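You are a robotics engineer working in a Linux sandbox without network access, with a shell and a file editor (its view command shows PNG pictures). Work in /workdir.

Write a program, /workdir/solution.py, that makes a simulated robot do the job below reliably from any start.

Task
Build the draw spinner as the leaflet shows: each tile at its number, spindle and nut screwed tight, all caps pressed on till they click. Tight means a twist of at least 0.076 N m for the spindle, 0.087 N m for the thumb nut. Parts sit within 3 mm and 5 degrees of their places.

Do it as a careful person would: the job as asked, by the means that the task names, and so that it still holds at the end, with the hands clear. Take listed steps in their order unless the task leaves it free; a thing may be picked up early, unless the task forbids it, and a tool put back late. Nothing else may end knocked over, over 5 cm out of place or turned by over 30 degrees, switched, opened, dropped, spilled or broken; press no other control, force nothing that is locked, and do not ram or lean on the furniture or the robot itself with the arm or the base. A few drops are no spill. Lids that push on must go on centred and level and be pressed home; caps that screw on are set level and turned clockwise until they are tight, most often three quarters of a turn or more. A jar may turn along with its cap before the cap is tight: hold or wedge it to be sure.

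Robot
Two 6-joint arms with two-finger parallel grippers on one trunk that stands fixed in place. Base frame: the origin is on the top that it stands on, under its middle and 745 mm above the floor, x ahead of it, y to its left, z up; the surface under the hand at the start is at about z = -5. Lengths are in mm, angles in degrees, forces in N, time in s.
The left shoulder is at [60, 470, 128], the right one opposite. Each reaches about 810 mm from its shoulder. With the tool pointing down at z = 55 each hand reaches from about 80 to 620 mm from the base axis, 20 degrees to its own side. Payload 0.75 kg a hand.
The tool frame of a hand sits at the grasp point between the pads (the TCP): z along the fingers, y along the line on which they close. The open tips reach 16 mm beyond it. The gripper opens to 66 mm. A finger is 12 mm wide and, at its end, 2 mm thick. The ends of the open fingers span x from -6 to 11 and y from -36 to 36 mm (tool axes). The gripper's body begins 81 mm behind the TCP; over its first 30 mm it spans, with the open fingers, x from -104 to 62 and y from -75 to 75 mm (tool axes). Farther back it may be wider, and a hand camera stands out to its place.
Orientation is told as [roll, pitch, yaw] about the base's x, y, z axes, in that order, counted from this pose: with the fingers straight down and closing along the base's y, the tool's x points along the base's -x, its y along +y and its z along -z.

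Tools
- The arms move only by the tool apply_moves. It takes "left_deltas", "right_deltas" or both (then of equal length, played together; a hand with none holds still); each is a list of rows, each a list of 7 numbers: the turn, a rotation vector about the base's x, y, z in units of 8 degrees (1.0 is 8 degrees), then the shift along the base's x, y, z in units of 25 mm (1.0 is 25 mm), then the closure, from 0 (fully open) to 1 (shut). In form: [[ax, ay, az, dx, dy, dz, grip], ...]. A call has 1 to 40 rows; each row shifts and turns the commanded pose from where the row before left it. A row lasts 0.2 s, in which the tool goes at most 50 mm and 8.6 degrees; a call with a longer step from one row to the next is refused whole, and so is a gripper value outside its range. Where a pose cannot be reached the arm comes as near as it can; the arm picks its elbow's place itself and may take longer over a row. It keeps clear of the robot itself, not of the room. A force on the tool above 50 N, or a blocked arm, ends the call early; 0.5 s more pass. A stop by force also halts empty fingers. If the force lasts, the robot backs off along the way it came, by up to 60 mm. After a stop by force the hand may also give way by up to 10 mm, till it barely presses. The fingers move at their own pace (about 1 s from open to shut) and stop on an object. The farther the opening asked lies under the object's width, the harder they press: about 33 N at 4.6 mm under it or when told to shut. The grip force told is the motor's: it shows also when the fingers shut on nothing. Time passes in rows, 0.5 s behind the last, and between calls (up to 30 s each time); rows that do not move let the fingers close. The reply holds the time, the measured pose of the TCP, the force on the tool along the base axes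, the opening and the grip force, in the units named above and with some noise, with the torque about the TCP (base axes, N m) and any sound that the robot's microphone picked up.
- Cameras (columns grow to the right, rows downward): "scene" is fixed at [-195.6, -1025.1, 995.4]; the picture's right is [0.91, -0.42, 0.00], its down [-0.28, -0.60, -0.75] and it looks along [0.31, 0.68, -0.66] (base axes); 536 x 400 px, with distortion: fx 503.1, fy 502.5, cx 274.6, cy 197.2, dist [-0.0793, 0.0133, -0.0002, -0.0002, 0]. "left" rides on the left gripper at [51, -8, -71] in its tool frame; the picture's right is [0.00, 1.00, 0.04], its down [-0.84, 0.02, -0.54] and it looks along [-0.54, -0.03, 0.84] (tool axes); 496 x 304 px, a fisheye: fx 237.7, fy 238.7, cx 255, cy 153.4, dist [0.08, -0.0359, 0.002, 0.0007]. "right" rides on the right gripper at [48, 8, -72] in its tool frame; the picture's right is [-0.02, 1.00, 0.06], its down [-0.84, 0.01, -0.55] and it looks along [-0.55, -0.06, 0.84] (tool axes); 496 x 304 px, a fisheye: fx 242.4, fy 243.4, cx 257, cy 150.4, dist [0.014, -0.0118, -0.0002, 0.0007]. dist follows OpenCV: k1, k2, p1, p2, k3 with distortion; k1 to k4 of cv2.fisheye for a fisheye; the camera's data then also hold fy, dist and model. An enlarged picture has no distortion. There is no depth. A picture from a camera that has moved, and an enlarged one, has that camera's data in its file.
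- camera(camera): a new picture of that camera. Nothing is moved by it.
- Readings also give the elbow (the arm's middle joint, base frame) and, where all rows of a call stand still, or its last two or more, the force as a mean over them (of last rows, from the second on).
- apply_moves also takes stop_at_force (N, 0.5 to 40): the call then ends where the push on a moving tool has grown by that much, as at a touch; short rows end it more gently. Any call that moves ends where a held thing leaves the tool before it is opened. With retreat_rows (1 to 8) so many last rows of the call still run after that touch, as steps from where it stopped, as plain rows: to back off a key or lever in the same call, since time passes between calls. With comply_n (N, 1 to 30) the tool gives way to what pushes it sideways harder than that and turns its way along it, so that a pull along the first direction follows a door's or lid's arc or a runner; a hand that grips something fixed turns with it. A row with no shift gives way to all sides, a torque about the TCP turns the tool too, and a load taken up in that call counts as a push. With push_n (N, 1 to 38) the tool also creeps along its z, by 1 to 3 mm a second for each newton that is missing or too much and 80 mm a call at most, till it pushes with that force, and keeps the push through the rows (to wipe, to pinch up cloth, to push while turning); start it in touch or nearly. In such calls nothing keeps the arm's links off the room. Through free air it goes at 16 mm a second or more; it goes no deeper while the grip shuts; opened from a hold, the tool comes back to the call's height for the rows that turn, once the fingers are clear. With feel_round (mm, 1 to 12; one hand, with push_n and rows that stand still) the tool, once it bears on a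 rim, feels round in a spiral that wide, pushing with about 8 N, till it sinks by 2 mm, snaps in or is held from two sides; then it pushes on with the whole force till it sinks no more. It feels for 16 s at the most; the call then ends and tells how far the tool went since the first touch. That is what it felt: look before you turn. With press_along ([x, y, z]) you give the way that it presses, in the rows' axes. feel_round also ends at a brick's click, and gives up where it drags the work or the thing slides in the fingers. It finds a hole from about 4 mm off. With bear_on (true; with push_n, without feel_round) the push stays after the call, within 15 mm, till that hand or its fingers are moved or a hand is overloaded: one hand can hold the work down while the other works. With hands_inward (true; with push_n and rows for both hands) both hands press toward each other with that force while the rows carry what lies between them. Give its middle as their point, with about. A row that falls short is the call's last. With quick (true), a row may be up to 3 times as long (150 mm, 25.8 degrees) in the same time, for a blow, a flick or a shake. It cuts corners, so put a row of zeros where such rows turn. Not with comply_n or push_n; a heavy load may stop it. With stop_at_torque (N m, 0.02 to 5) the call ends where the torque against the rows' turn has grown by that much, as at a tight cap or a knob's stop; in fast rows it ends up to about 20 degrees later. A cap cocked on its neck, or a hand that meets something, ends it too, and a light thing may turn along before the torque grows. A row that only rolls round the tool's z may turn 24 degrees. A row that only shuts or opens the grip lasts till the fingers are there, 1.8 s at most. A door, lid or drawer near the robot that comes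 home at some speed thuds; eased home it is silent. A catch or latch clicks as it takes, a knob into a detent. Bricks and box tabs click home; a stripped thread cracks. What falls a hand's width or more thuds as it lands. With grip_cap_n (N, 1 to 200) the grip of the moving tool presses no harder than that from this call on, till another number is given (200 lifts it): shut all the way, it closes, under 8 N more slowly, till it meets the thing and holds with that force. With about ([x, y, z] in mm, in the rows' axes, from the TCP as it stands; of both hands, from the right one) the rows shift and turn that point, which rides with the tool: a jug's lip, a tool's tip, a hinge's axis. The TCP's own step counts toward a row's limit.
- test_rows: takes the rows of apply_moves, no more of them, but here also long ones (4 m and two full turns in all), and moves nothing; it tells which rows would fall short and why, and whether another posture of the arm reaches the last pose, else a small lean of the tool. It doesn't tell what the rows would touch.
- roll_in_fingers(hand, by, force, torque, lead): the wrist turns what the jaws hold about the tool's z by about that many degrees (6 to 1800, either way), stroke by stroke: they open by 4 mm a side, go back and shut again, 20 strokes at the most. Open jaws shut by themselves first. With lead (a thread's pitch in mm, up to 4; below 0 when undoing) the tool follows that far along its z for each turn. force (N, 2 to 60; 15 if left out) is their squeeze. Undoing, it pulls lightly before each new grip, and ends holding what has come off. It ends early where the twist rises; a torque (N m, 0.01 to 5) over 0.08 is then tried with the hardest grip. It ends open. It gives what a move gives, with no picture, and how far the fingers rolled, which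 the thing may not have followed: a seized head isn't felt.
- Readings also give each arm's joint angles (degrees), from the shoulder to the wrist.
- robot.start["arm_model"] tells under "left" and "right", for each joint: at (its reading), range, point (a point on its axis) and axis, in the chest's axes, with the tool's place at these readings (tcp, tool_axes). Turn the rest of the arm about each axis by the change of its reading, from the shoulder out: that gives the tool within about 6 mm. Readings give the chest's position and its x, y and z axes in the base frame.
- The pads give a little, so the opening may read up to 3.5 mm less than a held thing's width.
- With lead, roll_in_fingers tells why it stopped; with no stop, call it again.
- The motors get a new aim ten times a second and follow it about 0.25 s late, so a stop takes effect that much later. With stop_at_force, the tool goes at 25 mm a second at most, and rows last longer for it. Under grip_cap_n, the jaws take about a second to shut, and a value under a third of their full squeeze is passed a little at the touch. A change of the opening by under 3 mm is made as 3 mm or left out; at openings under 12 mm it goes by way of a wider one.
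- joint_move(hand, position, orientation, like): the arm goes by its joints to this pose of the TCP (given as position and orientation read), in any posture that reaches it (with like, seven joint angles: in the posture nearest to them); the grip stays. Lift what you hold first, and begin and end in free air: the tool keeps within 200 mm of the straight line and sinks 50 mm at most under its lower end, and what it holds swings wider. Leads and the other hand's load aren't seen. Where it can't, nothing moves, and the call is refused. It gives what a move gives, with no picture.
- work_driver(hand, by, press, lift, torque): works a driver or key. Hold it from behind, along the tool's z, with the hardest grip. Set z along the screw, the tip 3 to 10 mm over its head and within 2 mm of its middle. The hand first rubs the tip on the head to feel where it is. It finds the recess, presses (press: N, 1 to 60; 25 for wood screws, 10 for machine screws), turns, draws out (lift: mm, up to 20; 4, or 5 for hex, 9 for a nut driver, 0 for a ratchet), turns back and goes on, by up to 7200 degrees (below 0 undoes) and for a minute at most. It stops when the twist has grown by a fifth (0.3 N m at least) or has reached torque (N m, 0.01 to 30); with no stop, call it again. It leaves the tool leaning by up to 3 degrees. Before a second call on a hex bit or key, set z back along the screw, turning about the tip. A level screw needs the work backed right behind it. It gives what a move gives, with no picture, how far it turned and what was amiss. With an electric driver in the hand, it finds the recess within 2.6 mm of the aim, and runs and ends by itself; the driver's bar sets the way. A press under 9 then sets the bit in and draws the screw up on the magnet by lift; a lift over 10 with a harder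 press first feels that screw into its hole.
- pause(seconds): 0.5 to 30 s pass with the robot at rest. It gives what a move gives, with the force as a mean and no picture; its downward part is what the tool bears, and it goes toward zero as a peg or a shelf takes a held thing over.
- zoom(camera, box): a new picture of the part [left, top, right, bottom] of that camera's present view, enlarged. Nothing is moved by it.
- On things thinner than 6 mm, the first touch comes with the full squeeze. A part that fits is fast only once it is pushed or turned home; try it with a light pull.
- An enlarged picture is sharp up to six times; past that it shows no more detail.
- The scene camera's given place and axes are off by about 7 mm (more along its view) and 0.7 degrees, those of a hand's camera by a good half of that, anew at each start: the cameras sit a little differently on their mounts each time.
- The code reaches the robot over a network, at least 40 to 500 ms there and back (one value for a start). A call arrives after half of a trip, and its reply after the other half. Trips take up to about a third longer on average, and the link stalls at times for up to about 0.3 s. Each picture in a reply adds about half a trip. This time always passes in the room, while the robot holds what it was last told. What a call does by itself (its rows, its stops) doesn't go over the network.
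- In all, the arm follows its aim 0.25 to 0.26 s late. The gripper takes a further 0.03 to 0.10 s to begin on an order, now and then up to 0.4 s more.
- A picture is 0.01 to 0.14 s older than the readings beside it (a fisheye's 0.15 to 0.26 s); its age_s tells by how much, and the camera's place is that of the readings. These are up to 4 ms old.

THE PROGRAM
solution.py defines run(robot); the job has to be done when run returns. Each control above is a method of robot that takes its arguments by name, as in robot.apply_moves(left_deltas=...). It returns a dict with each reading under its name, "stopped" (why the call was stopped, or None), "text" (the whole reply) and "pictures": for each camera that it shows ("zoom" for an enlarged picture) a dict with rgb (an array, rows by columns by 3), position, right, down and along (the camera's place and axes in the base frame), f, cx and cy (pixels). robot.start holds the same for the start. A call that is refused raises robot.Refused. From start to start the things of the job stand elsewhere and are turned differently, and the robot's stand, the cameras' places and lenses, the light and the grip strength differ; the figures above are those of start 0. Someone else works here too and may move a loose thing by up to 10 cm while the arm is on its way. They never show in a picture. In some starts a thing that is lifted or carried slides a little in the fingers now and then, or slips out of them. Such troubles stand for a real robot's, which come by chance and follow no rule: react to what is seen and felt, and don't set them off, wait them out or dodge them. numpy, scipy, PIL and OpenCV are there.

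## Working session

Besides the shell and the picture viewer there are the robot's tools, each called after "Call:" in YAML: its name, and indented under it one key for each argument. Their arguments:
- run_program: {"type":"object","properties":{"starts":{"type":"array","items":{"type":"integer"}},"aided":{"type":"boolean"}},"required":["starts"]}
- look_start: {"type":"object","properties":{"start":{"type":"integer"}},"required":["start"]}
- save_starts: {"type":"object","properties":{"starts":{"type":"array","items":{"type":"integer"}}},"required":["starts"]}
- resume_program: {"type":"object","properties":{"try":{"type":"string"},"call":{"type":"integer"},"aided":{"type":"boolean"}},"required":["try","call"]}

Start 0 reads:
time: 0.0
left_position: [286.5, 18.9, 209.7]
left_orientation: [1.2, 0.7, -0.5]
left_force: [0.7, -1.5, 1.8]
left_torque: [-0.01, 0.01, 0.01]
left_width: 66.0
left_grip_force: 0.0
left_joint angles: [63.3, 34.0, 0.0, 43.3, 0.1, 104.1, 62.8]
left_elbow: [157.0, 276.1, 344.0]
right_position: [385.6, -388.4, 271.0]
right_orientation: [-0.3, 1.2, 0.1]
right_force: [0.4, 0.8, -0.5]
right_torque: [0.0, 0.01, 0.02]
right_width: 66.0
right_grip_force: 0.1
right_joint angles: [14.1, -3.2, 0.0, 85.6, 0.0, 98.9, 14.0]
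right_elbow: [100.9, -460.0, 431.2]
chest position: [-0.1, -0.0, 128.1]
chest axes: [[1.0, 0.0, 0.0], [0.0, 1.0, 0.0], [0.0, 0.0, 1.0]]
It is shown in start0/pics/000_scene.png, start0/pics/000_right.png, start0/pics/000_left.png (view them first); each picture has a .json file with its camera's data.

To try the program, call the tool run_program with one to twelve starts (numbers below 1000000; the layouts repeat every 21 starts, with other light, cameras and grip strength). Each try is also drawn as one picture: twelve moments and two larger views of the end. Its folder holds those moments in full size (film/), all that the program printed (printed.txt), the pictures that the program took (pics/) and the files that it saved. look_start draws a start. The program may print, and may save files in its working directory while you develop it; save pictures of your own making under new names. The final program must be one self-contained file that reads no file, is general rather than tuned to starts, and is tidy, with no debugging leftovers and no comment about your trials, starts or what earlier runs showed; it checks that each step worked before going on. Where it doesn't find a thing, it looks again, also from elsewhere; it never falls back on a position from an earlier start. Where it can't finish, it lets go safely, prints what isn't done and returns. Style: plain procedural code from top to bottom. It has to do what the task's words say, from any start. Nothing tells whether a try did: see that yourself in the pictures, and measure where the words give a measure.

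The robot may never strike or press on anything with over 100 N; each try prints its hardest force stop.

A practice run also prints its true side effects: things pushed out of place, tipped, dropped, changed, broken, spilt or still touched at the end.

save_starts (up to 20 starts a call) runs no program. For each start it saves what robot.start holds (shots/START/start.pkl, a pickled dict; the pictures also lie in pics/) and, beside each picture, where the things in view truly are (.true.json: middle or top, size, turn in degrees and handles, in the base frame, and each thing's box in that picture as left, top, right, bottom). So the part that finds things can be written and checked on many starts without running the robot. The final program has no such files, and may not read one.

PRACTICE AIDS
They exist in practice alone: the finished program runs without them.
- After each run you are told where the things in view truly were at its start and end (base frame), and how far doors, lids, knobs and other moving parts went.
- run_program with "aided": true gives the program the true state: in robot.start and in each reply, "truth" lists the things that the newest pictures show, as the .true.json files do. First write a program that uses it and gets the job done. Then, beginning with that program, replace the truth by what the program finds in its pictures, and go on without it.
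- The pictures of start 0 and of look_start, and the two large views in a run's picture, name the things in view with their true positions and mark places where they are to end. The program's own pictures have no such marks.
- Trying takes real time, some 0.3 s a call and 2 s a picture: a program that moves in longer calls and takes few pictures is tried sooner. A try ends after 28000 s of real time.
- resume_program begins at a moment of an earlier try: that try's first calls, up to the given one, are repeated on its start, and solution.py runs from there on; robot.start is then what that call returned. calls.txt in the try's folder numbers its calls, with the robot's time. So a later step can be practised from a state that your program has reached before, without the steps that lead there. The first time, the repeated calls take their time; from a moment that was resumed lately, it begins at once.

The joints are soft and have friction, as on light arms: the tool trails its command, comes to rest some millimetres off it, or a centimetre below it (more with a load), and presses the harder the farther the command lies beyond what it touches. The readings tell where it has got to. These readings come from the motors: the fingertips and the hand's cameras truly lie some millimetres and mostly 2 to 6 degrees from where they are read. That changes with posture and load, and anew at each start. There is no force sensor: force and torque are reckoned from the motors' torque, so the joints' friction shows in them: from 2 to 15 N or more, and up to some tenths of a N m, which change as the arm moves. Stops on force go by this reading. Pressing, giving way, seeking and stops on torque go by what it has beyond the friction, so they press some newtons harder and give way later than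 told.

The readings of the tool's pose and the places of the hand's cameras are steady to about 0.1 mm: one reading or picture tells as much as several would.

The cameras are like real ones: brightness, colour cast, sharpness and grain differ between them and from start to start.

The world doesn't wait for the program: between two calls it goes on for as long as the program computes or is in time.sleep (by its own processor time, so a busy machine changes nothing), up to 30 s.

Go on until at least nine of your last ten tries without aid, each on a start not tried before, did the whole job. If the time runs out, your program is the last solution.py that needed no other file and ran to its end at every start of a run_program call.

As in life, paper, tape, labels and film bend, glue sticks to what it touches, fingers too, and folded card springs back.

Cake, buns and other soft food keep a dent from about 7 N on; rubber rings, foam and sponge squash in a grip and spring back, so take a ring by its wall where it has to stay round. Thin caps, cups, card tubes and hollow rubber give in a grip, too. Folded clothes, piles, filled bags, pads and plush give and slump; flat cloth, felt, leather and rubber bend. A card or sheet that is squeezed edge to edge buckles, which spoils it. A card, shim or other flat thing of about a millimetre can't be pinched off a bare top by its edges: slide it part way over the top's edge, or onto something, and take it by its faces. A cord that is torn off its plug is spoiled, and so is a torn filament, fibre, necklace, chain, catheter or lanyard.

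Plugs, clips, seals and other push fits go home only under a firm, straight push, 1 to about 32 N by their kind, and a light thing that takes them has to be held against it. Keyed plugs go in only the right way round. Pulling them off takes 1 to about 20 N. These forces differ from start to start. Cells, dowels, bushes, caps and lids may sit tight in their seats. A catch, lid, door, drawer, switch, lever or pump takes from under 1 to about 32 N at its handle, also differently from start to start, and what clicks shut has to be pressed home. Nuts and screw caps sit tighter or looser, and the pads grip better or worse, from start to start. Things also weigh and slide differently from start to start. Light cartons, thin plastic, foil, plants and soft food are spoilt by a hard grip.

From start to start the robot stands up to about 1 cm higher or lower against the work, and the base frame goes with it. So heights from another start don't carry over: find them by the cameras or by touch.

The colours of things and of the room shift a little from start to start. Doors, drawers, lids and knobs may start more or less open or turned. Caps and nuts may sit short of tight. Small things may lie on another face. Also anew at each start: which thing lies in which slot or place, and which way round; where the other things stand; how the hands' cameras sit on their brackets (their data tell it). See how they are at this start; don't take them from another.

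```bash
cd /workdir && ls -laR . | head -50 && for f in start0/pics/*.json; do echo $f; cat $f; echo; done; nproc; free -g; python3 -V; pip list 2>/dev/null
```

```text
.:
total 16
drwxr-xr-x  4 agent agent 4096 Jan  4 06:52 .
drwxr-xr-x 22 root  root  4096 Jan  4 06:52 ..
drwxr-xr-x  2 agent agent 4096 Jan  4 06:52 pics
drwxr-xr-x  3 agent agent 4096 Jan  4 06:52 start0

./pics:
total 8
drwxr-xr-x 2 agent agent 4096 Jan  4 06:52 .
drwxr-xr-x 4 agent agent 4096 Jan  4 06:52 ..

./start0:
total 12
drwxr-xr-x 3 agent agent 4096 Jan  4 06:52 .
drwxr-xr-x 4 agent agent 4096 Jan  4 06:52 ..
drwxr-xr-x 2 agent agent 4096 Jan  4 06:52 pics

./start0/pics:
total 740
drwxr-xr-x 2 agent agent   4096 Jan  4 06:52 .
drwxr-xr-x 3 agent agent   4096 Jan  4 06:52 ..
-rw-r--r-- 1 agent agent    266 Jan  1  1970 000_left.json
-rw-r--r-- 1 agent agent 211345 Jan  1  1970 000_left.png
-rw-r--r-- 1 agent agent    272 Jan  1  1970 000_right.json
-rw-r--r-- 1 agent agent 224563 Jan  1  1970 000_right.png
-rw-r--r-- 1 agent agent    278 Jan  1  1970 000_scene.json
-rw-r--r-- 1 agent agent 297060 Jan  1  1970 000_scene.png
start0/pics/000_left.json
{"position": [235.1, 9.6, 281.1], "right": [0.0092, 0.9998, -0.0164], "down": [0.8456, 0.001, 0.5339], "along": [0.5337, -0.0187, -0.8455], "f": 237.7, "cx": 255.0, "cy": 153.4, "fy": 238.7, "dist": [0.08, -0.0359, 0.002, 0.0007], "model": "fisheye", "age_s": 0.227}
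start0/pics/000_right.json
{"position": [339.4, -380.0, 343.3], "right": [0.0212, 0.9976, -0.0662], "down": [0.8489, 0.0171, 0.5283], "along": [0.5281, -0.0675, -0.8465], "f": 242.4, "cx": 257.0, "cy": 150.4, "fy": 243.4, "dist": [0.014, -0.0118, -0.0002, 0.0007], "model": "fisheye", "age_s": 0.18}
start0/pics/000_scene.json
{"position": [-195.6, -1025.1, 995.4], "right": [0.9083, -0.4182, 0.0], "down": [-0.2776, -0.6028, -0.7481], "along": [0.3129, 0.6795, -0.6636], "f": 503.1, "cx": 274.6, "cy": 197.2, "fy": 502.5, "dist": [-0.0793, 0.0133, -0.0002, -0.0002, 0], "model": "radial", "age_s": 0.037}
2
               total        used        free      shared  buff/cache   available
Mem:               3           0           3           0           0           3
Swap:              0           0           0
Python 3.13.15
```

View /workdir/start0/pics/000_scene.png

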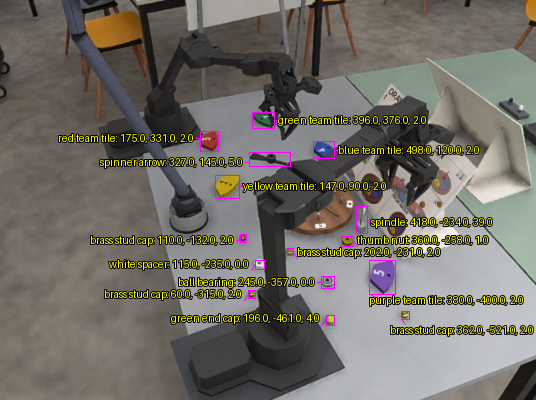

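View /workdir/start0/pics/000_right.png

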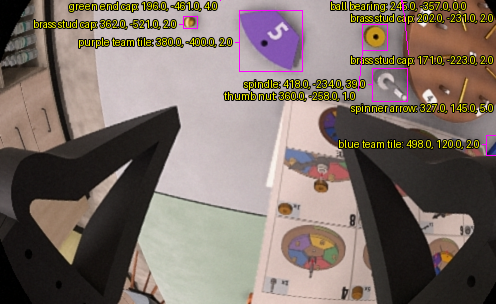

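View /workdir/start0/pics/000_left.png

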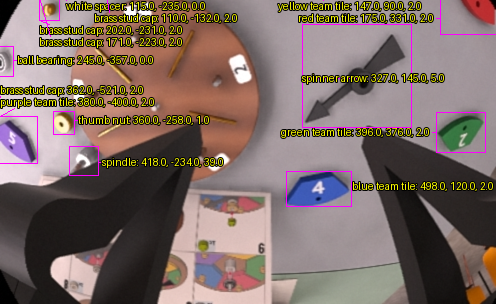

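Call:
save_starts:
  starts: [0,1,2,3,4,5,6,7,8,9,10,11,12,13,14,15,16,17,18,19]

```text
shots/0: start.pkl, pics/000_scene.true.json, pics/000_right.true.json, pics/000_left.true.json
shots/1: start.pkl, pics/000_scene.true.json, pics/000_right.true.json, pics/000_left.true.json
shots/2: start.pkl, pics/000_scene.true.json, pics/000_right.true.json, pics/000_left.true.json
shots/3: start.pkl, pics/000_scene.true.json, pics/000_right.true.json, pics/000_left.true.json
shots/4: start.pkl, pics/000_scene.true.json, pics/000_right.true.json, pics/000_left.true.json
shots/5: start.pkl, pics/000_scene.true.json, pics/000_right.true.json, pics/000_left.true.json
shots/6: start.pkl, pics/000_scene.true.json, pics/000_right.true.json, pics/000_left.true.json
shots/7: start.pkl, pics/000_scene.true.json, pics/000_right.true.json, pics/000_left.true.json
shots/8: start.pkl, pics/000_scene.true.json, pics/000_right.true.json, pics/000_left.true.json
shots/9: start.pkl, pics/000_scene.true.json, pics/000_right.true.json, pics/000_left.true.json
shots/10: start.pkl, pics/000_scene.true.json, pics/000_right.true.json, pics/000_left.true.json
shots/11: start.pkl, pics/000_scene.true.json, pics/000_right.true.json, pics/000_left.true.json
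shots/12: start.pkl, pics/000_scene.true.json, pics/000_right.true.json, pics/000_left.true.json
shots/13: start.pkl, pics/000_scene.true.json, pics/000_right.true.json, pics/000_left.true.json
shots/14: start.pkl, pics/000_scene.true.json, pics/000_right.true.json, pics/000_left.true.json
shots/15: start.pkl, pics/000_scene.true.json, pics/000_right.true.json, pics/000_left.true.json
shots/16: start.pkl, pics/000_scene.true.json, pics/000_right.true.json, pics/000_left.true.json
shots/17: start.pkl, pics/000_scene.true.json, pics/000_right.true.json, pics/000_left.true.json
shots/18: start.pkl, pics/000_scene.true.json, pics/000_right.true.json, pics/000_left.true.json
shots/19: start.pkl, pics/000_scene.true.json, pics/000_right.true.json, pics/000_left.true.json
```

```bash
cd /workdir && ls -R shots/0 && cat shots/0/pics/*scene*.true.json; python3 -c "import cv2, numpy, scipy, PIL; print(cv2.__version__, numpy.__version__, scipy.__version__, PIL.__version__)"; python3 -c "import matplotlib; print(matplotlib.__version__)"; python3 -c "import sklearn" ; python3 -c "import torch"; which gcc
```

```text
shots/0:
pics
start.pkl

shots/0/pics:
000_left.json
000_left.png
000_left.true.json
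000_right.json
000_right.png
000_right.true.json
000_scene.json
000_scene.png
000_scene.true.json
{"time_s": 0.0, "things": [{"name": "yellow team tile", "centre": [147.0, 90.0, 2.0], "size": [106.0, 56.0, 14.0], "yaw": 39.0, "tilt": 0, "foot_top_z": [-5.0, 9.0], "box": [215, 175, 239, 198]}, {"name": "green team tile", "centre": [396.0, 376.0, 2.0], "size": [106.0, 56.0, 14.0], "yaw": -73.0, "tilt": 0, "foot_top_z": [-5.0, 9.0], "box": [252, 112, 274, 128]}, {"name": "red team tile", "centre": [175.0, 331.0, 2.0], "size": [106.0, 56.0, 14.0], "yaw": 67.0, "tilt": 0, "foot_top_z": [-5.0, 9.0], "box": [200, 131, 218, 151]}, {"name": "blue team tile", "centre": [498.0, 120.0, 2.0], "size": [106.0, 56.0, 14.0], "yaw": 101.0, "tilt": 0, "foot_top_z": [-5.0, 9.0], "box": [313, 141, 334, 158]}, {"name": "purple team tile", "centre": [380.0, -400.0, 2.0], "size": [106.0, 56.0, 14.0], "yaw": 45.0, "tilt": 0, "foot_top_z": [-5.0, 9.0], "box": [369, 260, 395, 294]}, {"name": "ball bearing", "centre": [245.0, -357.0, 0.0], "size": [30.0, 29.0, 10.0], "yaw": 1.0, "tilt": 0, "foot_top_z": [-5.0, 5.0], "box": [321, 276, 334, 288]}, {"name": "spinner arrow", "centre": [327.0, 145.0, 5.0], "size": [158.0, 36.0, 20.0], "yaw": -47.0, "tilt": 0, "foot_top_z": [-5.0, 15.0], "box": [249, 152, 290, 166]}, {"name": "white spacer", "centre": [115.0, -235.0, 0.0], "size": [24.0, 23.0, 10.0], "yaw": -53.0, "tilt": 0, "foot_top_z": [-5.0, 5.0], "box": [255, 260, 264, 269]}, {"name": "brass stud cap", "centre": [110.0, -132.0, 2.0], "size": [16.0, 16.0, 14.0], "yaw": -93.0, "tilt": 0, "foot_top_z": [-5.0, 9.0], "box": [240, 234, 246, 242]}, {"name": "brass stud cap", "centre": [202.0, -231.0, 2.0], "size": [16.0, 16.0, 14.0], "yaw": -73.0, "tilt": 0, "foot_top_z": [-5.0, 9.0], "box": [287, 248, 293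, 255]}, {"name": "brass stud cap", "centre": [171.0, -223.0, 2.0], "size": [16.0, 16.0, 14.0], "yaw": 29.0, "tilt": 0, "foot_top_z": [-5.0, 9.0]}, {"name": "brass stud cap", "centre": [60.0, -315.0, 2.0], "size": [16.0, 16.0, 14.0], "yaw": -143.0, "tilt": 0, "foot_top_z": [-5.0, 9.0], "box": [248, 290, 255, 298]}, {"name": "brass stud cap", "centre": [362.0, -521.0, 2.0], "size": [16.0, 16.0, 14.0], "yaw": -67.0, "tilt": 0, "foot_top_z": [-5.0, 9.0], "box": [401, 311, 409, 319]}, {"name": "spindle", "centre": [418.0, -234.0, 39.0], "size": [26.0, 26.0, 88.0], "yaw": -88.0, "tilt": 0, "foot_top_z": [-5.0, 83.0], "box": [356, 206, 367, 233]}, {"name": "thumb nut", "centre": [360.0, -258.0, 1.0], "size": [30.0, 29.0, 12.0], "yaw": -113.0, "tilt": 0, "foot_top_z": [-5.0, 7.0], "box": [341, 236, 353, 246]}, {"name": "green end cap", "centre": [196.0, -461.0, 4.0], "size": [20.0, 20.0, 17.0], "yaw": 166.0, "tilt": 0, "foot_top_z": [-5.0, 12.0], "box": [326, 315, 334, 325]}]}4.12.0 2.3.5 1.16.1 12.3.0Traceback (most recent call last):
  File "<string>", line 1, in <module>
    import matplotlib; print(matplotlib.__version__)
    ^^^^^^^^^^^^^^^^^
ModuleNotFoundError: No module named 'matplotlib'
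Traceback (most recent call last):
  File "<string>", line 1, in <module>
    import sklearn
ModuleNotFoundError: No module named 'sklearn'
Traceback (most recent call last):
  File "<string>", line 1, in <module>
    import torch
ModuleNotFoundError: No module named 'torch'
which: no gcc in (/usr/local/sbin:/usr/local/bin:/usr/sbin:/usr/bin:/sbin:/bin)
```

Call:
save_starts:
  starts: [20]

```text
shots/20: start.pkl, pics/000_scene.true.json, pics/000_right.true.json, pics/000_left.true.json
```

```bash
cd /workdir && python3 -c "
import pickle, json
d=pickle.load(open('shots/0/start.pkl','rb'))
for k,v in d.items():
    if k=='pictures':
        for c,p in v.items():
            print(c,{a:(b if a!='rgb' else b.shape) for a,b in p.items()})
    else: print(k,v)
"; cat shots/0/pics/000_left.true.json
```

```text
stopped None
text time: 0.0
left_position: [286.5, 18.9, 209.7]
left_orientation: [1.2, 0.7, -0.5]
left_force: [0.7, -1.5, 1.8]
left_torque: [-0.01, 0.01, 0.01]
left_width: 66.0
left_grip_force: 0.0
left_joint angles: [63.3, 34.0, 0.0, 43.3, 0.1, 104.1, 62.8]
left_elbow: [157.0, 276.1, 344.0]
right_position: [385.6, -388.4, 271.0]
right_orientation: [-0.3, 1.2, 0.1]
right_force: [0.4, 0.8, -0.5]
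right_torque: [0.0, 0.01, 0.02]
right_width: 66.0
right_grip_force: 0.1
right_joint angles: [14.1, -3.2, 0.0, 85.6, 0.0, 98.9, 14.0]
right_elbow: [100.9, -460.0, 431.2]
chest position: [-0.1, -0.0, 128.1]
chest axes: [[1.0, 0.0, 0.0], [0.0, 1.0, 0.0], [0.0, 0.0, 1.0]]
time 0.0
left_position [286.5, 18.9, 209.7]
left_orientation [1.2, 0.7, -0.5]
left_force [0.7, -1.5, 1.8]
left_torque [-0.01, 0.01, 0.01]
left_width 66.0
left_grip_force 0.0
left_joint angles [63.3, 34.0, 0.0, 43.3, 0.1, 104.1, 62.8]
left_elbow [157.0, 276.1, 344.0]
right_position [385.6, -388.4, 271.0]
right_orientation [-0.3, 1.2, 0.1]
right_force [0.4, 0.8, -0.5]
right_torque [0.0, 0.01, 0.02]
right_width 66.0
right_grip_force 0.1
right_joint angles [14.1, -3.2, 0.0, 85.6, 0.0, 98.9, 14.0]
right_elbow [100.9, -460.0, 431.2]
chest position [-0.1, -0.0, 128.1]
chest axes [[1.0, 0.0, 0.0], [0.0, 1.0, 0.0], [0.0, 0.0, 1.0]]
scene {'position': array([ -195.6, -1025.1,   995.4]), 'right': array([ 0.9083, -0.4182,  0.    ]), 'down': array([-0.2776, -0.6028, -0.7481]), 'along': array([ 0.3129,  0.6795, -0.6636]), 'f': 503.1, 'cx': 274.6, 'cy': 197.2, 'fy': 502.5, 'dist': array([-0.0793,  0.0133, -0.0002, -0.0002,  0.    ]), 'model': 'radial', 'age_s': 0.037, 'rgb': (400, 536, 3)}
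right {'position': array([ 339.4, -380. ,  343.3]), 'right': array([ 0.0212,  0.9976, -0.0662]), 'down': array([0.8489, 0.0171, 0.5283]), 'along': array([ 0.5281, -0.0675, -0.8465]), 'f': 242.4, 'cx': 257.0, 'cy': 150.4, 'fy': 243.4, 'dist': array([ 0.014 , -0.0118, -0.0002,  0.0007]), 'model': 'fisheye', 'age_s': 0.18, 'rgb': (304, 496, 3)}
left {'position': array([235.1,   9.6, 281.1]), 'right': array([ 0.0092,  0.9998, -0.0164]), 'down': array([0.8456, 0.001 , 0.5339]), 'along': array([ 0.5337, -0.0187, -0.8455]), 'f': 237.7, 'cx': 255.0, 'cy': 153.4, 'fy': 238.7, 'dist': array([ 0.08  , -0.0359,  0.002 ,  0.0007]), 'model': 'fisheye', 'age_s': 0.227, 'rgb': (304, 496, 3)}
arm_model {'left': {'at': [63.32, 33.98, 0.0, 43.32, 0.11, 104.14, 62.81], 'range': [[-175.0, 175.0], [-104.0, 70.0], [0.0, 0.0], [2.0, 178.0], [-175.0, 175.0], [-105.0, 126.0], [-175.0, 175.0]], 'point': [[60.0, 470.0, -48.0], [60.0, 470.0, 0.0], [60.0, 470.0, 0.0], [157.4, 276.1, 215.5], [245.0, 101.7, 259.5], [288.8, 14.6, 281.5], [287.5, 16.8, 176.8]], 'axis': [[0.0, 0.0, -1.0], [0.8936, 0.4489, 0.0], [0.0, 0.0, 0.0], [0.8936, 0.4489, 0.0], [-0.438, 0.8717, -0.2199], [0.8938, 0.4486, -0.0019], [0.013, -0.0216, 0.9997]], 'slides': [False, False, False, False, False, False, False], 'tcp': [286.3, 18.9, 81.8], 'tool_axes': [[-0.9999, 0.0086, 0.0123], [0.0088, 0.9997, 0.0215], [-0.0122, 0.0216, -0.9997]]}, 'right': {'at': [14.1, -3.21, 0.0, 85.58, 0.0, 98.88, 13.99], 'range': [[-175.0, 175.0], [-104.0, 70.0], [0.0, 0.0], [2.0, 178.0], [-175.0, 175.0], [-105.0, 126.0], [-175.0, 175.0]], 'point': [[60.0, -470.0, -48.0], [60.0, -470.0, 0.0], [60.0, -470.0, 0.0], [101.4, -459.6, 302.9], [293.6, -411.3, 329.4], [389.8, -387.2, 342.7], [387.6, -387.7, 238.0]], 'axis': [[0.0, 0.0, 1.0], [-0.2436, 0.9699, 0.0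], [0.0, 0.0, 0.0], [-0.2436, 0.9699, 0.0], [0.9613, 0.2415, 0.1327], [-0.2436, 0.9699, 0.0], [-0.0212, -0.0053, -0.9998]], 'slides': [False, False, False, False, False, False, False], 'tcp': [385.6, -388.2, 143.0], 'tool_axes': [[-0.9998, -0.001, 0.0204], [-0.0011, 1.0, -0.0053], [-0.0204, -0.0053, -0.9998]]}}
{"time_s": 0.0, "things": [{"name": "yellow team tile", "centre": [147.0, 90.0, 2.0], "size": [106.0, 56.0, 14.0], "yaw": 39.0, "tilt": 0, "foot_top_z": [-5.0, 9.0], "box": [278, -110, 369, -24]}, {"name": "green team tile", "centre": [396.0, 376.0, 2.0], "size": [106.0, 56.0, 14.0], "yaw": -73.0, "tilt": 0, "foot_top_z": [-5.0, 9.0], "box": [436, 112, 485, 152]}, {"name": "red team tile", "centre": [175.0, 331.0, 2.0], "size": [106.0, 56.0, 14.0], "yaw": 67.0, "tilt": 0, "foot_top_z": [-5.0, 9.0], "box": [440, -48, 508, 34]}, {"name": "blue team tile", "centre": [498.0, 120.0, 2.0], "size": [106.0, 56.0, 14.0], "yaw": 101.0, "tilt": 0, "foot_top_z": [-5.0, 9.0], "box": [286, 171, 351, 206]}, {"name": "purple team tile", "centre": [380.0, -400.0, 2.0], "size": [106.0, 56.0, 14.0], "yaw": 45.0, "tilt": 0, "foot_top_z": [-5.0, 9.0], "box": [-8, 116, 37, 163]}, {"name": "ball bearing", "centre": [245.0, -357.0, 0.0], "size": [30.0, 29.0, 10.0], "yaw": 1.0, "tilt": 0, "foot_top_z": [-5.0, 5.0], "box": [-9, 46, 13, 76]}, {"name": "spinner arrow", "centre": [327.0, 145.0, 5.0], "size": [158.0, 36.0, 20.0], "yaw": -47.0, "tilt": 0, "foot_top_z": [-5.0, 15.0], "box": [302, 24, 411, 127]}, {"name": "white spacer", "centre": [115.0, -235.0, 0.0], "size": [24.0, 23.0, 10.0], "yaw": -53.0, "tilt": 0, "foot_top_z": [-5.0, 5.0], "box": [23, -72, 62, -31]}, {"name": "brass stud cap", "centre": [110.0, -132.0, 2.0], "size": [16.0, 16.0, 14.0], "yaw": -93.0, "tilt": 0, "foot_top_z":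 [-5.0, 9.0], "box": [94, -98, 125, -72]}, {"name": "brass stud cap", "centre": [202.0, -231.0, 2.0], "size": [16.0, 16.0, 14.0], "yaw": -73.0, "tilt": 0, "foot_top_z": [-5.0, 9.0], "box": [39, -2, 59, 20]}, {"name": "brass stud cap", "centre": [171.0, -223.0, 2.0], "size": [16.0, 16.0, 14.0], "yaw": 29.0, "tilt": 0, "foot_top_z": [-5.0, 9.0], "box": [39, -28, 62, -3]}, {"name": "brass stud cap", "centre": [60.0, -315.0, 2.0], "size": [16.0, 16.0, 14.0], "yaw": -143.0, "tilt": 0, "foot_top_z": [-5.0, 9.0]}, {"name": "brass stud cap", "centre": [362.0, -521.0, 2.0], "size": [16.0, 16.0, 14.0], "yaw": -67.0, "tilt": 0, "foot_top_z": [-5.0, 9.0], "box": [-23, 130, -15, 140]}, {"name": "spindle", "centre": [418.0, -234.0, 39.0], "size": [26.0, 26.0, 88.0], "yaw": -88.0, "tilt": 0, "foot_top_z": [-5.0, 83.0], "box": [69, 146, 98, 175]}, {"name": "thumb nut", "centre": [360.0, -258.0, 1.0], "size": [30.0, 29.0, 12.0], "yaw": -113.0, "tilt": 0, "foot_top_z": [-5.0, 7.0], "box": [53, 111, 74, 134]}, {"name": "green end cap", "centre": [196.0, -461.0, 4.0], "size": [20.0, 20.0, 17.0], "yaw": 166.0, "tilt": 0, "foot_top_z": [-5.0, 12.0]}]}
```

Call:
look_start:
  start: 1

```text
time: 0.0
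left_position: [300.3, 187.8, 251.2]
left_orientation: [0.8, 0.8, -0.3]
left_force: [-0.3, 0.7, 0.1]
left_torque: [0.02, 0.02, 0.01]
left_width: 66.0
left_grip_force: 0.1
left_joint angles: [49.6, 3.2, 0.0, 81.7, 0.1, 96.3, 49.3]
left_elbow: [109.0, 411.9, 424.1]
right_position: [331.6, -114.8, 206.8]
right_orientation: [-1.0, 0.7, 0.5]
right_force: [-0.5, -0.1, -0.3]
right_torque: [-0.03, 0.03, 0.0]
right_width: 66.0
right_grip_force: 0.2
right_joint angles: [52.6, 18.5, 0.0, 69.0, 0.0, 93.7, 52.1]
right_elbow: [152.0, -348.8, 393.9]
chest position: [-0.0, 0.3, 128.0]
chest axes: [[1.0, 0.0, 0.0], [0.0, 1.0, 0.0], [0.0, 0.0, 1.0]]
pictures: runs/003_start1/pics/000_scene.png, runs/003_start1/pics/000_right.png, runs/003_start1/pics/000_left.png
```

```bash
cd /workdir && mkdir -p dev/out && cat > dev/mont.py <<'E'
import pickle, numpy as np, cv2,sys
for k in range(4):
    ims=[]
    for s in range(k*6,min(21,k*6+6)):
        d=pickle.load(open(f'shots/{s}/start.pkl','rb'))
        im=d['pictures']['scene']['rgb'][:,:,::-1].copy()
        cv2.putText(im,str(s),(5,25),0,1,(0,255,255),2)
        ims.append(im)
    while len(ims)<6: ims.append(ims[0]*0)
    print([i.shape for i in ims])
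    cv2.imwrite(f'dev/out/m{k}.png',np.vstack([np.hstack(ims[:3]),np.hstack(ims[3:])]))
E
python3 dev/mont.py
```

```text
[(400, 536, 3), (400, 536, 3), (400, 536, 3), (400, 536, 3), (400, 536, 3), (400, 536, 3)]
[(400, 536, 3), (400, 536, 3), (400, 536, 3), (400, 536, 3), (400, 536, 3), (400, 536, 3)]
[(400, 536, 3), (400, 536, 3), (400, 536, 3), (400, 536, 3), (400, 536, 3), (400, 536, 3)]
[(400, 536, 3), (400, 536, 3), (400, 536, 3), (400, 536, 3), (400, 536, 3), (400, 536, 3)]
```

View /workdir/dev/out/m0.png

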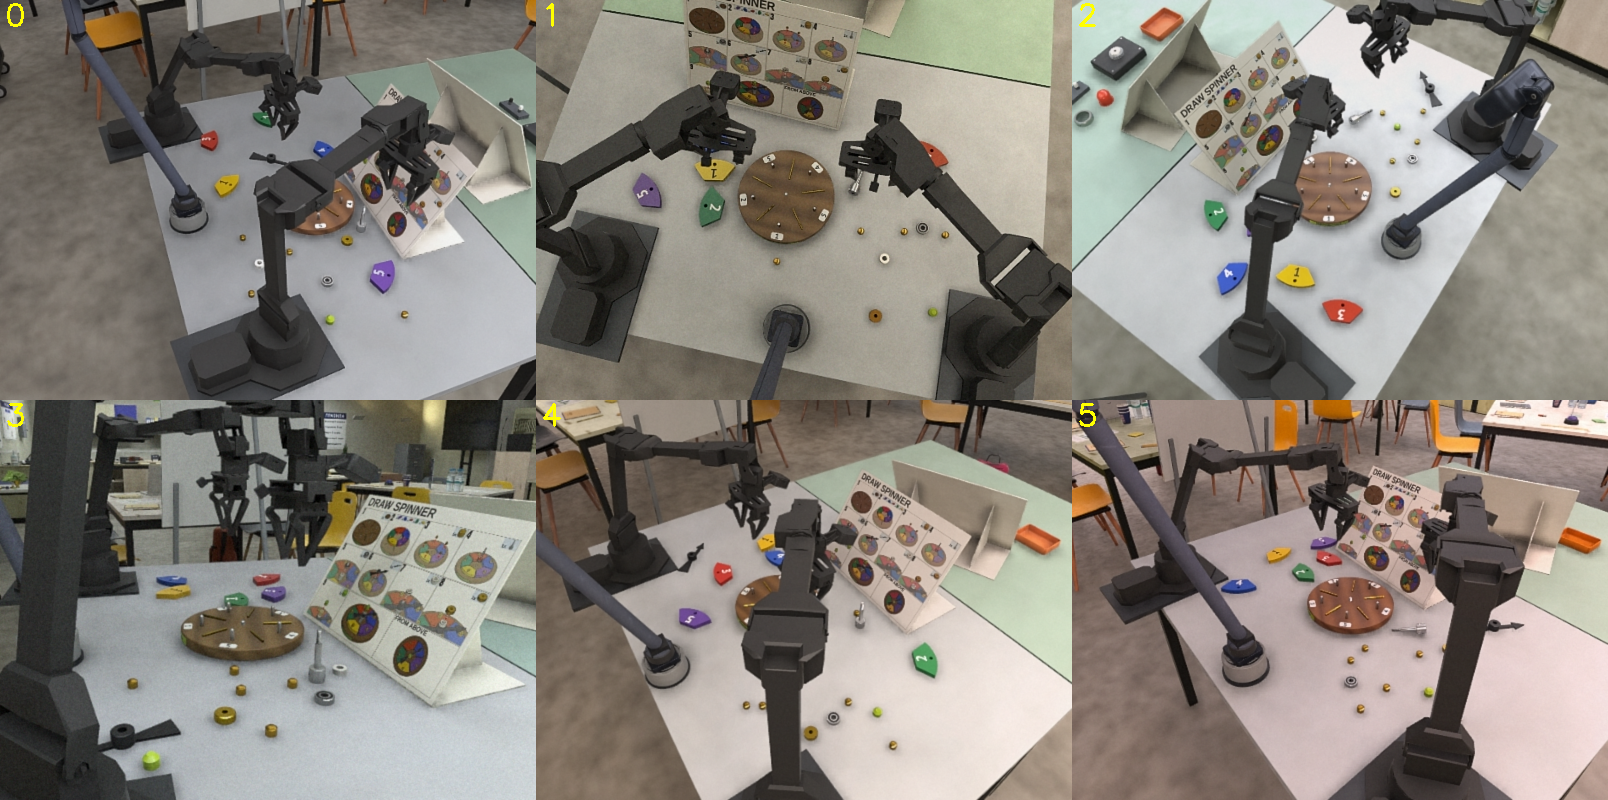

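View /workdir/dev/out/m1.png

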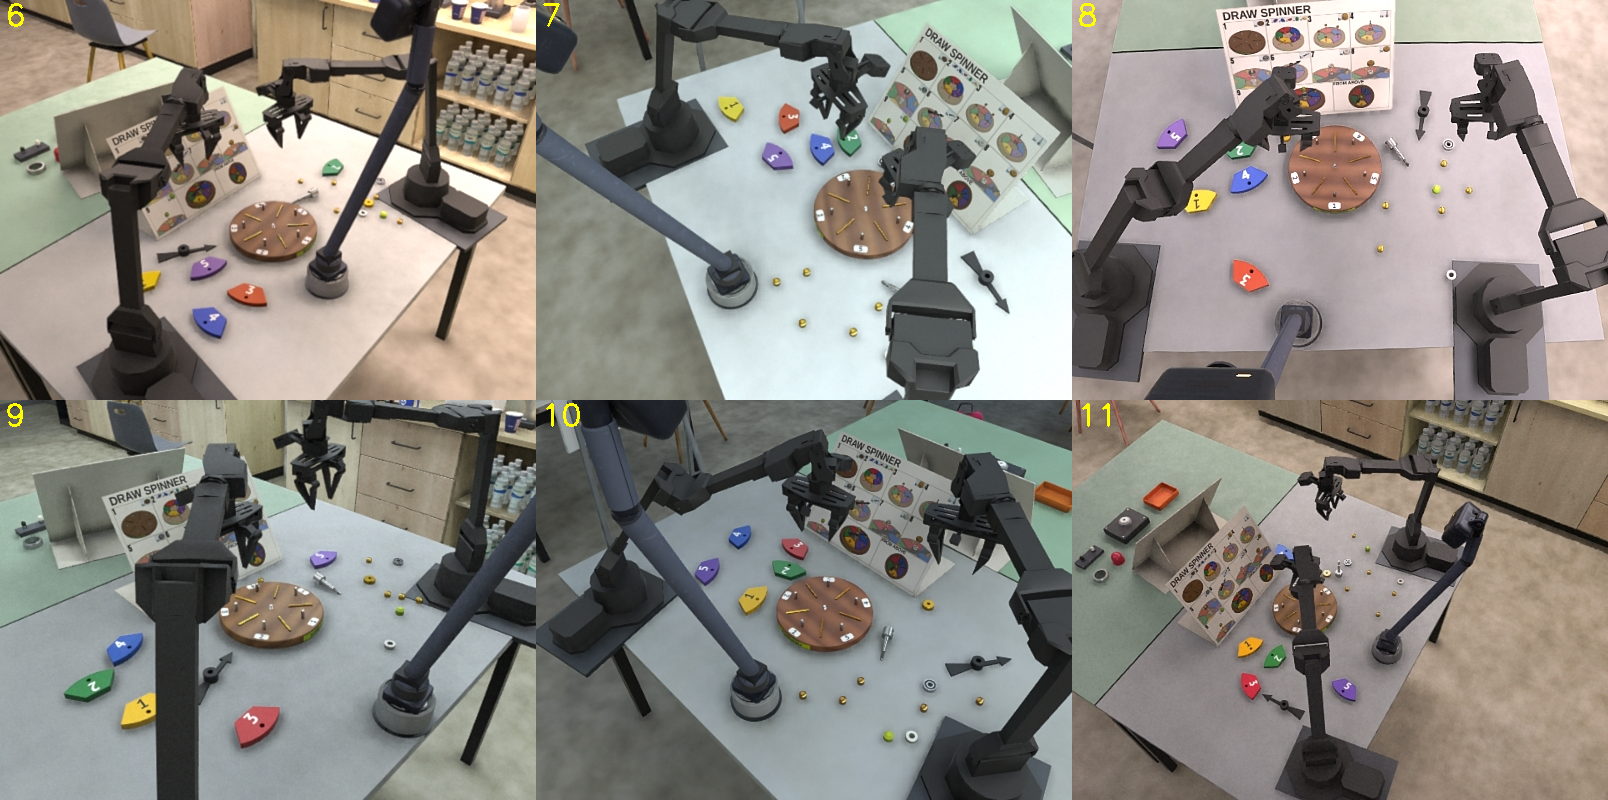

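View /workdir/dev/out/m2.png

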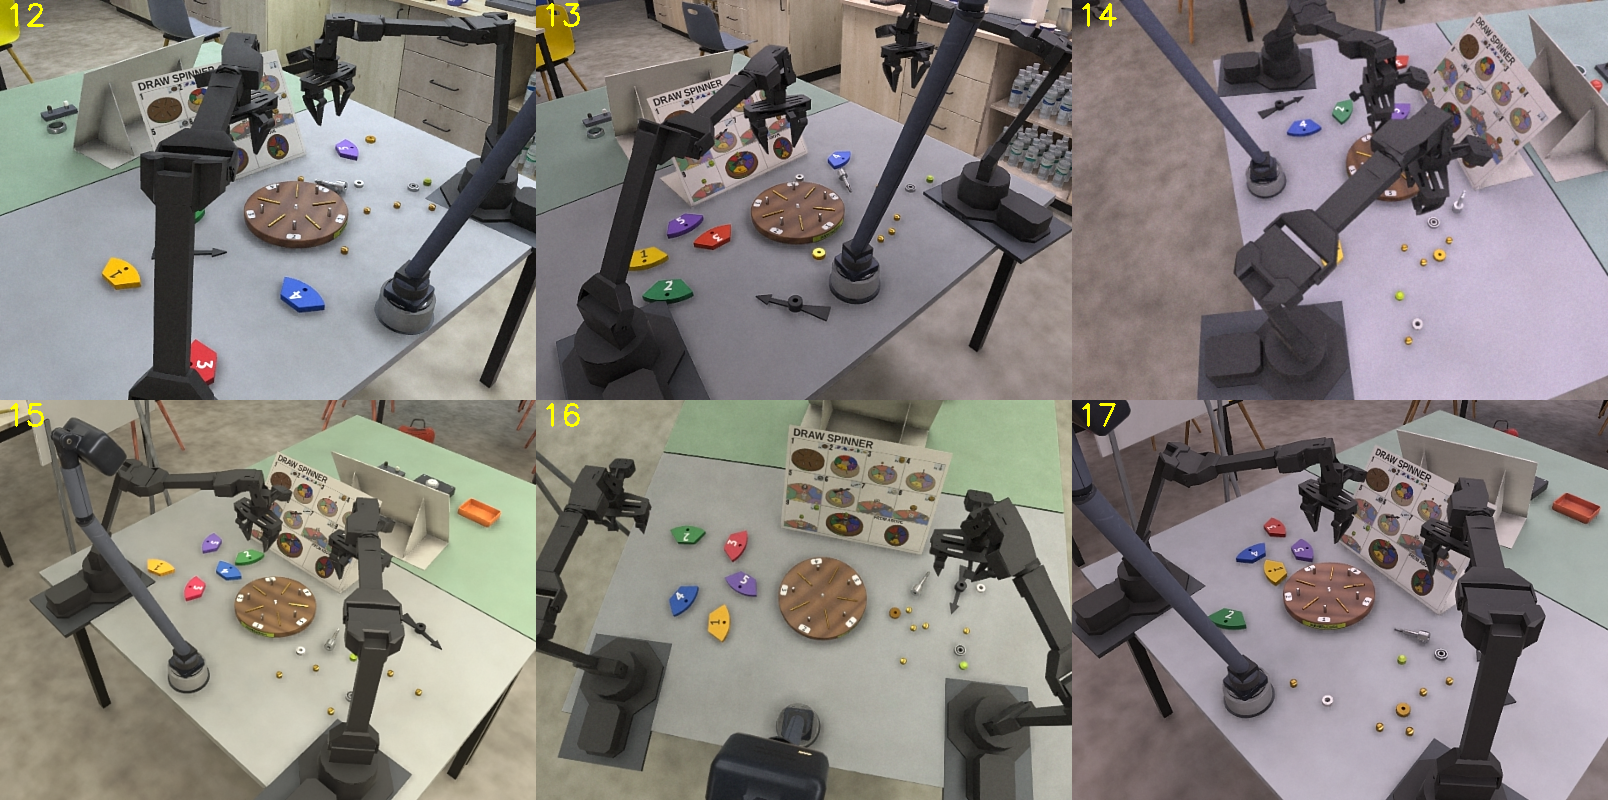

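```bash
cd /workdir && cat > dev/truths.py <<'E'
import json,collections,numpy as np
allt={}
for s in range(21):
    th={}
    for c in ('scene','left','right'):
        for t in json.load(open(f'shots/{s}/pics/000_{c}.true.json'))['things']:
            th[(t['name'],tuple(t['centre']))]=t
    allt[s]=list(th.values())
if __name__=='__main__':
    by=collections.defaultdict(list)
    for s,l in allt.items():
        for t in l: by[t['name']].append((s,t))
    print({s:len(l) for s,l in allt.items()})
    for n,l in by.items():
        c=np.array([t['centre'] for s,t in l])
        print(n,len(l),c.min(0),c.max(0),collections.Counter((tuple(t['size']),t['tilt']) for s,t in l), set(k for s,t in l for k in t))
    for s,t in by['spindle']: print(s,t['centre'],t['yaw'],t['tilt'],t['foot_top_z'])
    for s,t in by['spinner arrow']: print(s,t['centre'],t['yaw'],t['tilt'],t['foot_top_z'])
E
python3 dev/truths.py
```

```text
{0: 16, 1: 16, 2: 16, 3: 16, 4: 16, 5: 16, 6: 16, 7: 16, 8: 16, 9: 16, 10: 16, 11: 16, 12: 16, 13: 16, 14: 16, 15: 16, 16: 16, 17: 16, 18: 16, 19: 16, 20: 16}
yellow team tile 21 [ 137. -234.   -2.] [474. 483.   7.] Counter({((106.0, 56.0, 14.0), 0): 21}) {'centre', 'yaw', 'size', 'tilt', 'name', 'box', 'foot_top_z'}
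green team tile 21 [ 121. -373.   -2.] [541. 398.   7.] Counter({((106.0, 56.0, 14.0), 0): 21}) {'centre', 'yaw', 'size', 'tilt', 'name', 'box', 'foot_top_z'}
red team tile 21 [ -14. -266.   -2.] [513. 458.   7.] Counter({((106.0, 56.0, 14.0), 0): 21}) {'centre', 'yaw', 'size', 'tilt', 'name', 'box', 'foot_top_z'}
blue team tile 21 [  83. -367.   -2.] [560. 437.   7.] Counter({((106.0, 56.0, 14.0), 0): 21}) {'centre', 'yaw', 'size', 'tilt', 'name', 'box', 'foot_top_z'}
purple team tile 21 [  84. -551.   -2.] [531. 417.   7.] Counter({((106.0, 56.0, 14.0), 0): 21}) {'centre', 'yaw', 'size', 'tilt', 'name', 'box', 'foot_top_z'}
ball bearing 21 [ 145. -524.   -4.] [479. 100.   5.] Counter({((30.0, 29.0, 10.0), 0): 21}) {'centre', 'yaw', 'size', 'tilt', 'name', 'box', 'foot_top_z'}
spinner arrow 21 [  21. -492.    1.] [573. 474.  10.] Counter({((158.0, 36.0, 20.0), 0): 21}) {'centre', 'yaw', 'size', 'tilt', 'name', 'box', 'foot_top_z'}
white spacer 21 [  45. -459.   -4.] [524. -87.   5.] Counter({((24.0, 23.0, 10.0), 0): 21}) {'centre', 'yaw', 'size', 'tilt', 'name', 'box', 'foot_top_z'}
brass stud cap 104 [  32. -521.   -3.] [505. 156.   7.] Counter({((16.0, 16.0, 14.0), 0): 104}) {'centre', 'yaw', 'size', 'tilt', 'name', 'box', 'foot_top_z'}
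spindle 21 [ 275. -292.    0.] [ 500. -100.   41.] Counter({((26.0, 26.0, 88.0), 98): 16, ((26.0, 26.0, 88.0), 0): 5}) {'centre', 'yaw', 'size', 'tilt', 'name', 'box', 'foot_top_z'}
thumb nut 21 [  70. -520.   -3.] [482.  74.   6.] Counter({((30.0, 29.0, 12.0), 0): 21}) {'centre', 'yaw', 'size', 'tilt', 'name', 'box', 'foot_top_z'}
green end cap 21 [  64. -461.   -1.] [ 350. -198.    8.] Counter({((20.0, 20.0, 17.0), 0): 21}) {'centre', 'yaw', 'size', 'tilt', 'name', 'box', 'foot_top_z'}
spinner base 1 [ 331. -128.   23.] [ 331. -128.   23.] Counter({((240.0, 240.0, 47.0), 0): 1}) {'centre', 'yaw', 'size', 'tilt', 'name', 'box', 'foot_top_z'}
0 [418.0, -234.0, 39.0] -88.0 0 [-5.0, 83.0]
1 [394.0, -100.0, 1.0] -11.0 98 [-18.0, 20.0]
2 [365.0, -251.0, 5.0] -50.0 98 [-16.0, 26.0]
3 [418.0, -186.0, 38.0] -87.0 0 [-6.0, 82.0]
4 [486.0, -155.0, 41.0] -72.0 0 [-3.0, 85.0]
5 [387.0, -170.0, 1.0] 134.0 98 [-18.0, 20.0]
6 [291.0, -193.0, 7.0] 32.0 98 [-14.0, 27.0]
7 [292.0, -205.0, 9.0] 109.0 98 [-10.0, 28.0]
8 [446.0, -229.0, 5.0] -91.0 98 [-15.0, 26.0]
9 [338.0, -280.0, 7.0] -143.0 98 [-14.0, 28.0]
10 [275.0, -175.0, 2.0] -117.0 98 [-19.0, 23.0]
11 [281.0, -253.0, 40.0] -76.0 0 [-4.0, 84.0]
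12 [370.0, -238.0, 10.0] 10.0 98 [-9.0, 29.0]
13 [321.0, -207.0, 0.0] 164.0 98 [-18.0, 19.0]
14 [500.0, -149.0, 41.0] -65.0 0 [-3.0, 85.0]
15 [365.0, -191.0, 5.0] -29.0 98 [-15.0, 26.0]
16 [429.0, -292.0, 8.0] -78.0 98 [-13.0, 28.0]
17 [371.0, -170.0, 8.0] 53.0 98 [-13.0, 29.0]
18 [399.0, -251.0, 5.0] -164.0 98 [-16.0, 25.0]
19 [407.0, -266.0, 9.0] -165.0 98 [-10.0, 28.0]
20 [378.0, -260.0, 3.0] -37.0 98 [-18.0, 24.0]
0 [327.0, 145.0, 5.0] -47.0 0 [-5.0, 15.0]
1 [416.0, 474.0, 1.0] 135.0 0 [-9.0, 11.0]
2 [283.0, -492.0, 5.0] -32.0 0 [-5.0, 15.0]
3 [108.0, -283.0, 4.0] -166.0 0 [-6.0, 14.0]
4 [233.0, 396.0, 7.0] 42.0 0 [-3.0, 17.0]
5 [573.0, -318.0, 1.0] -35.0 0 [-9.0, 11.0]
6 [320.0, 202.0, 7.0] -113.0 0 [-3.0, 17.0]
7 [470.0, -290.0, 9.0] -97.0 0 [-1.0, 19.0]
8 [566.0, -295.0, 6.0] 172.0 0 [-4.0, 16.0]
9 [340.0, 136.0, 8.0] -77.0 0 [-2.0, 18.0]
10 [339.0, -386.0, 3.0] -48.0 0 [-7.0, 13.0]
11 [261.0, 323.0, 6.0] -7.0 0 [-4.0, 16.0]
12 [417.0, 174.0, 10.0] -134.0 0 [0.0, 20.0]
13 [21.0, 144.0, 1.0] 41.0 0 [-9.0, 11.0]
14 [54.0, 293.0, 7.0] 26.0 0 [-3.0, 17.0]
15 [566.0, -355.0, 6.0] -103.0 0 [-4.0, 16.0]
16 [422.0, -399.0, 8.0] 164.0 0 [-2.0, 18.0]
17 [384.0, -380.0, 9.0] 55.0 0 [-1.0, 19.0]
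18 [518.0, -342.0, 5.0] -107.0 0 [-5.0, 15.0]
19 [345.0, 133.0, 10.0] -103.0 0 [0.0, 20.0]
20 [235.0, 183.0, 4.0] -98.0 0 [-6.0, 14.0]
```

View /workdir/runs/003_start1/pics/000_scene.png

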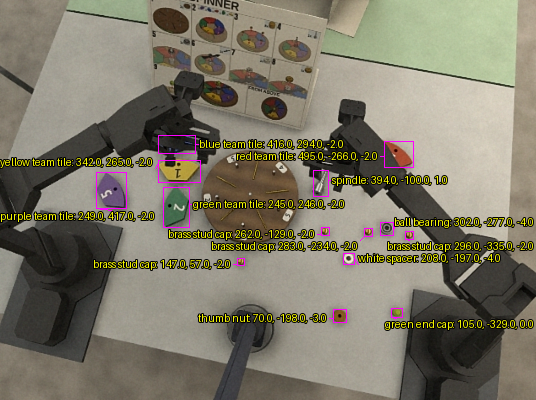

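```bash
cd /workdir && cat > solution.py <<'E'
import numpy as np, pickle
def run(robot):
    p=robot.start['pictures']['scene']['position']
    print(p)
    print([m for m in dir(robot) if not m.startswith('_')])
    if p[2]>700:
        boxes=[[240,20,420,158],[245,30,335,98],[325,38,420,108],[243,75,335,143],[320,85,415,157],[225,150,350,245]]
    else:
        boxes=[[170,190,310,270],[280,220,370,310],[90,300,190,380],[200,260,290,345],[130,160,300,215]]
    for b in boxes:
        r=robot.zoom(camera='scene',box=b)
        print({k:(v if k!='rgb' else v.shape) for k,v in r['pictures']['zoom'].items()}, list(r.keys()), r['text'])
E
```

```text
(no output)
```

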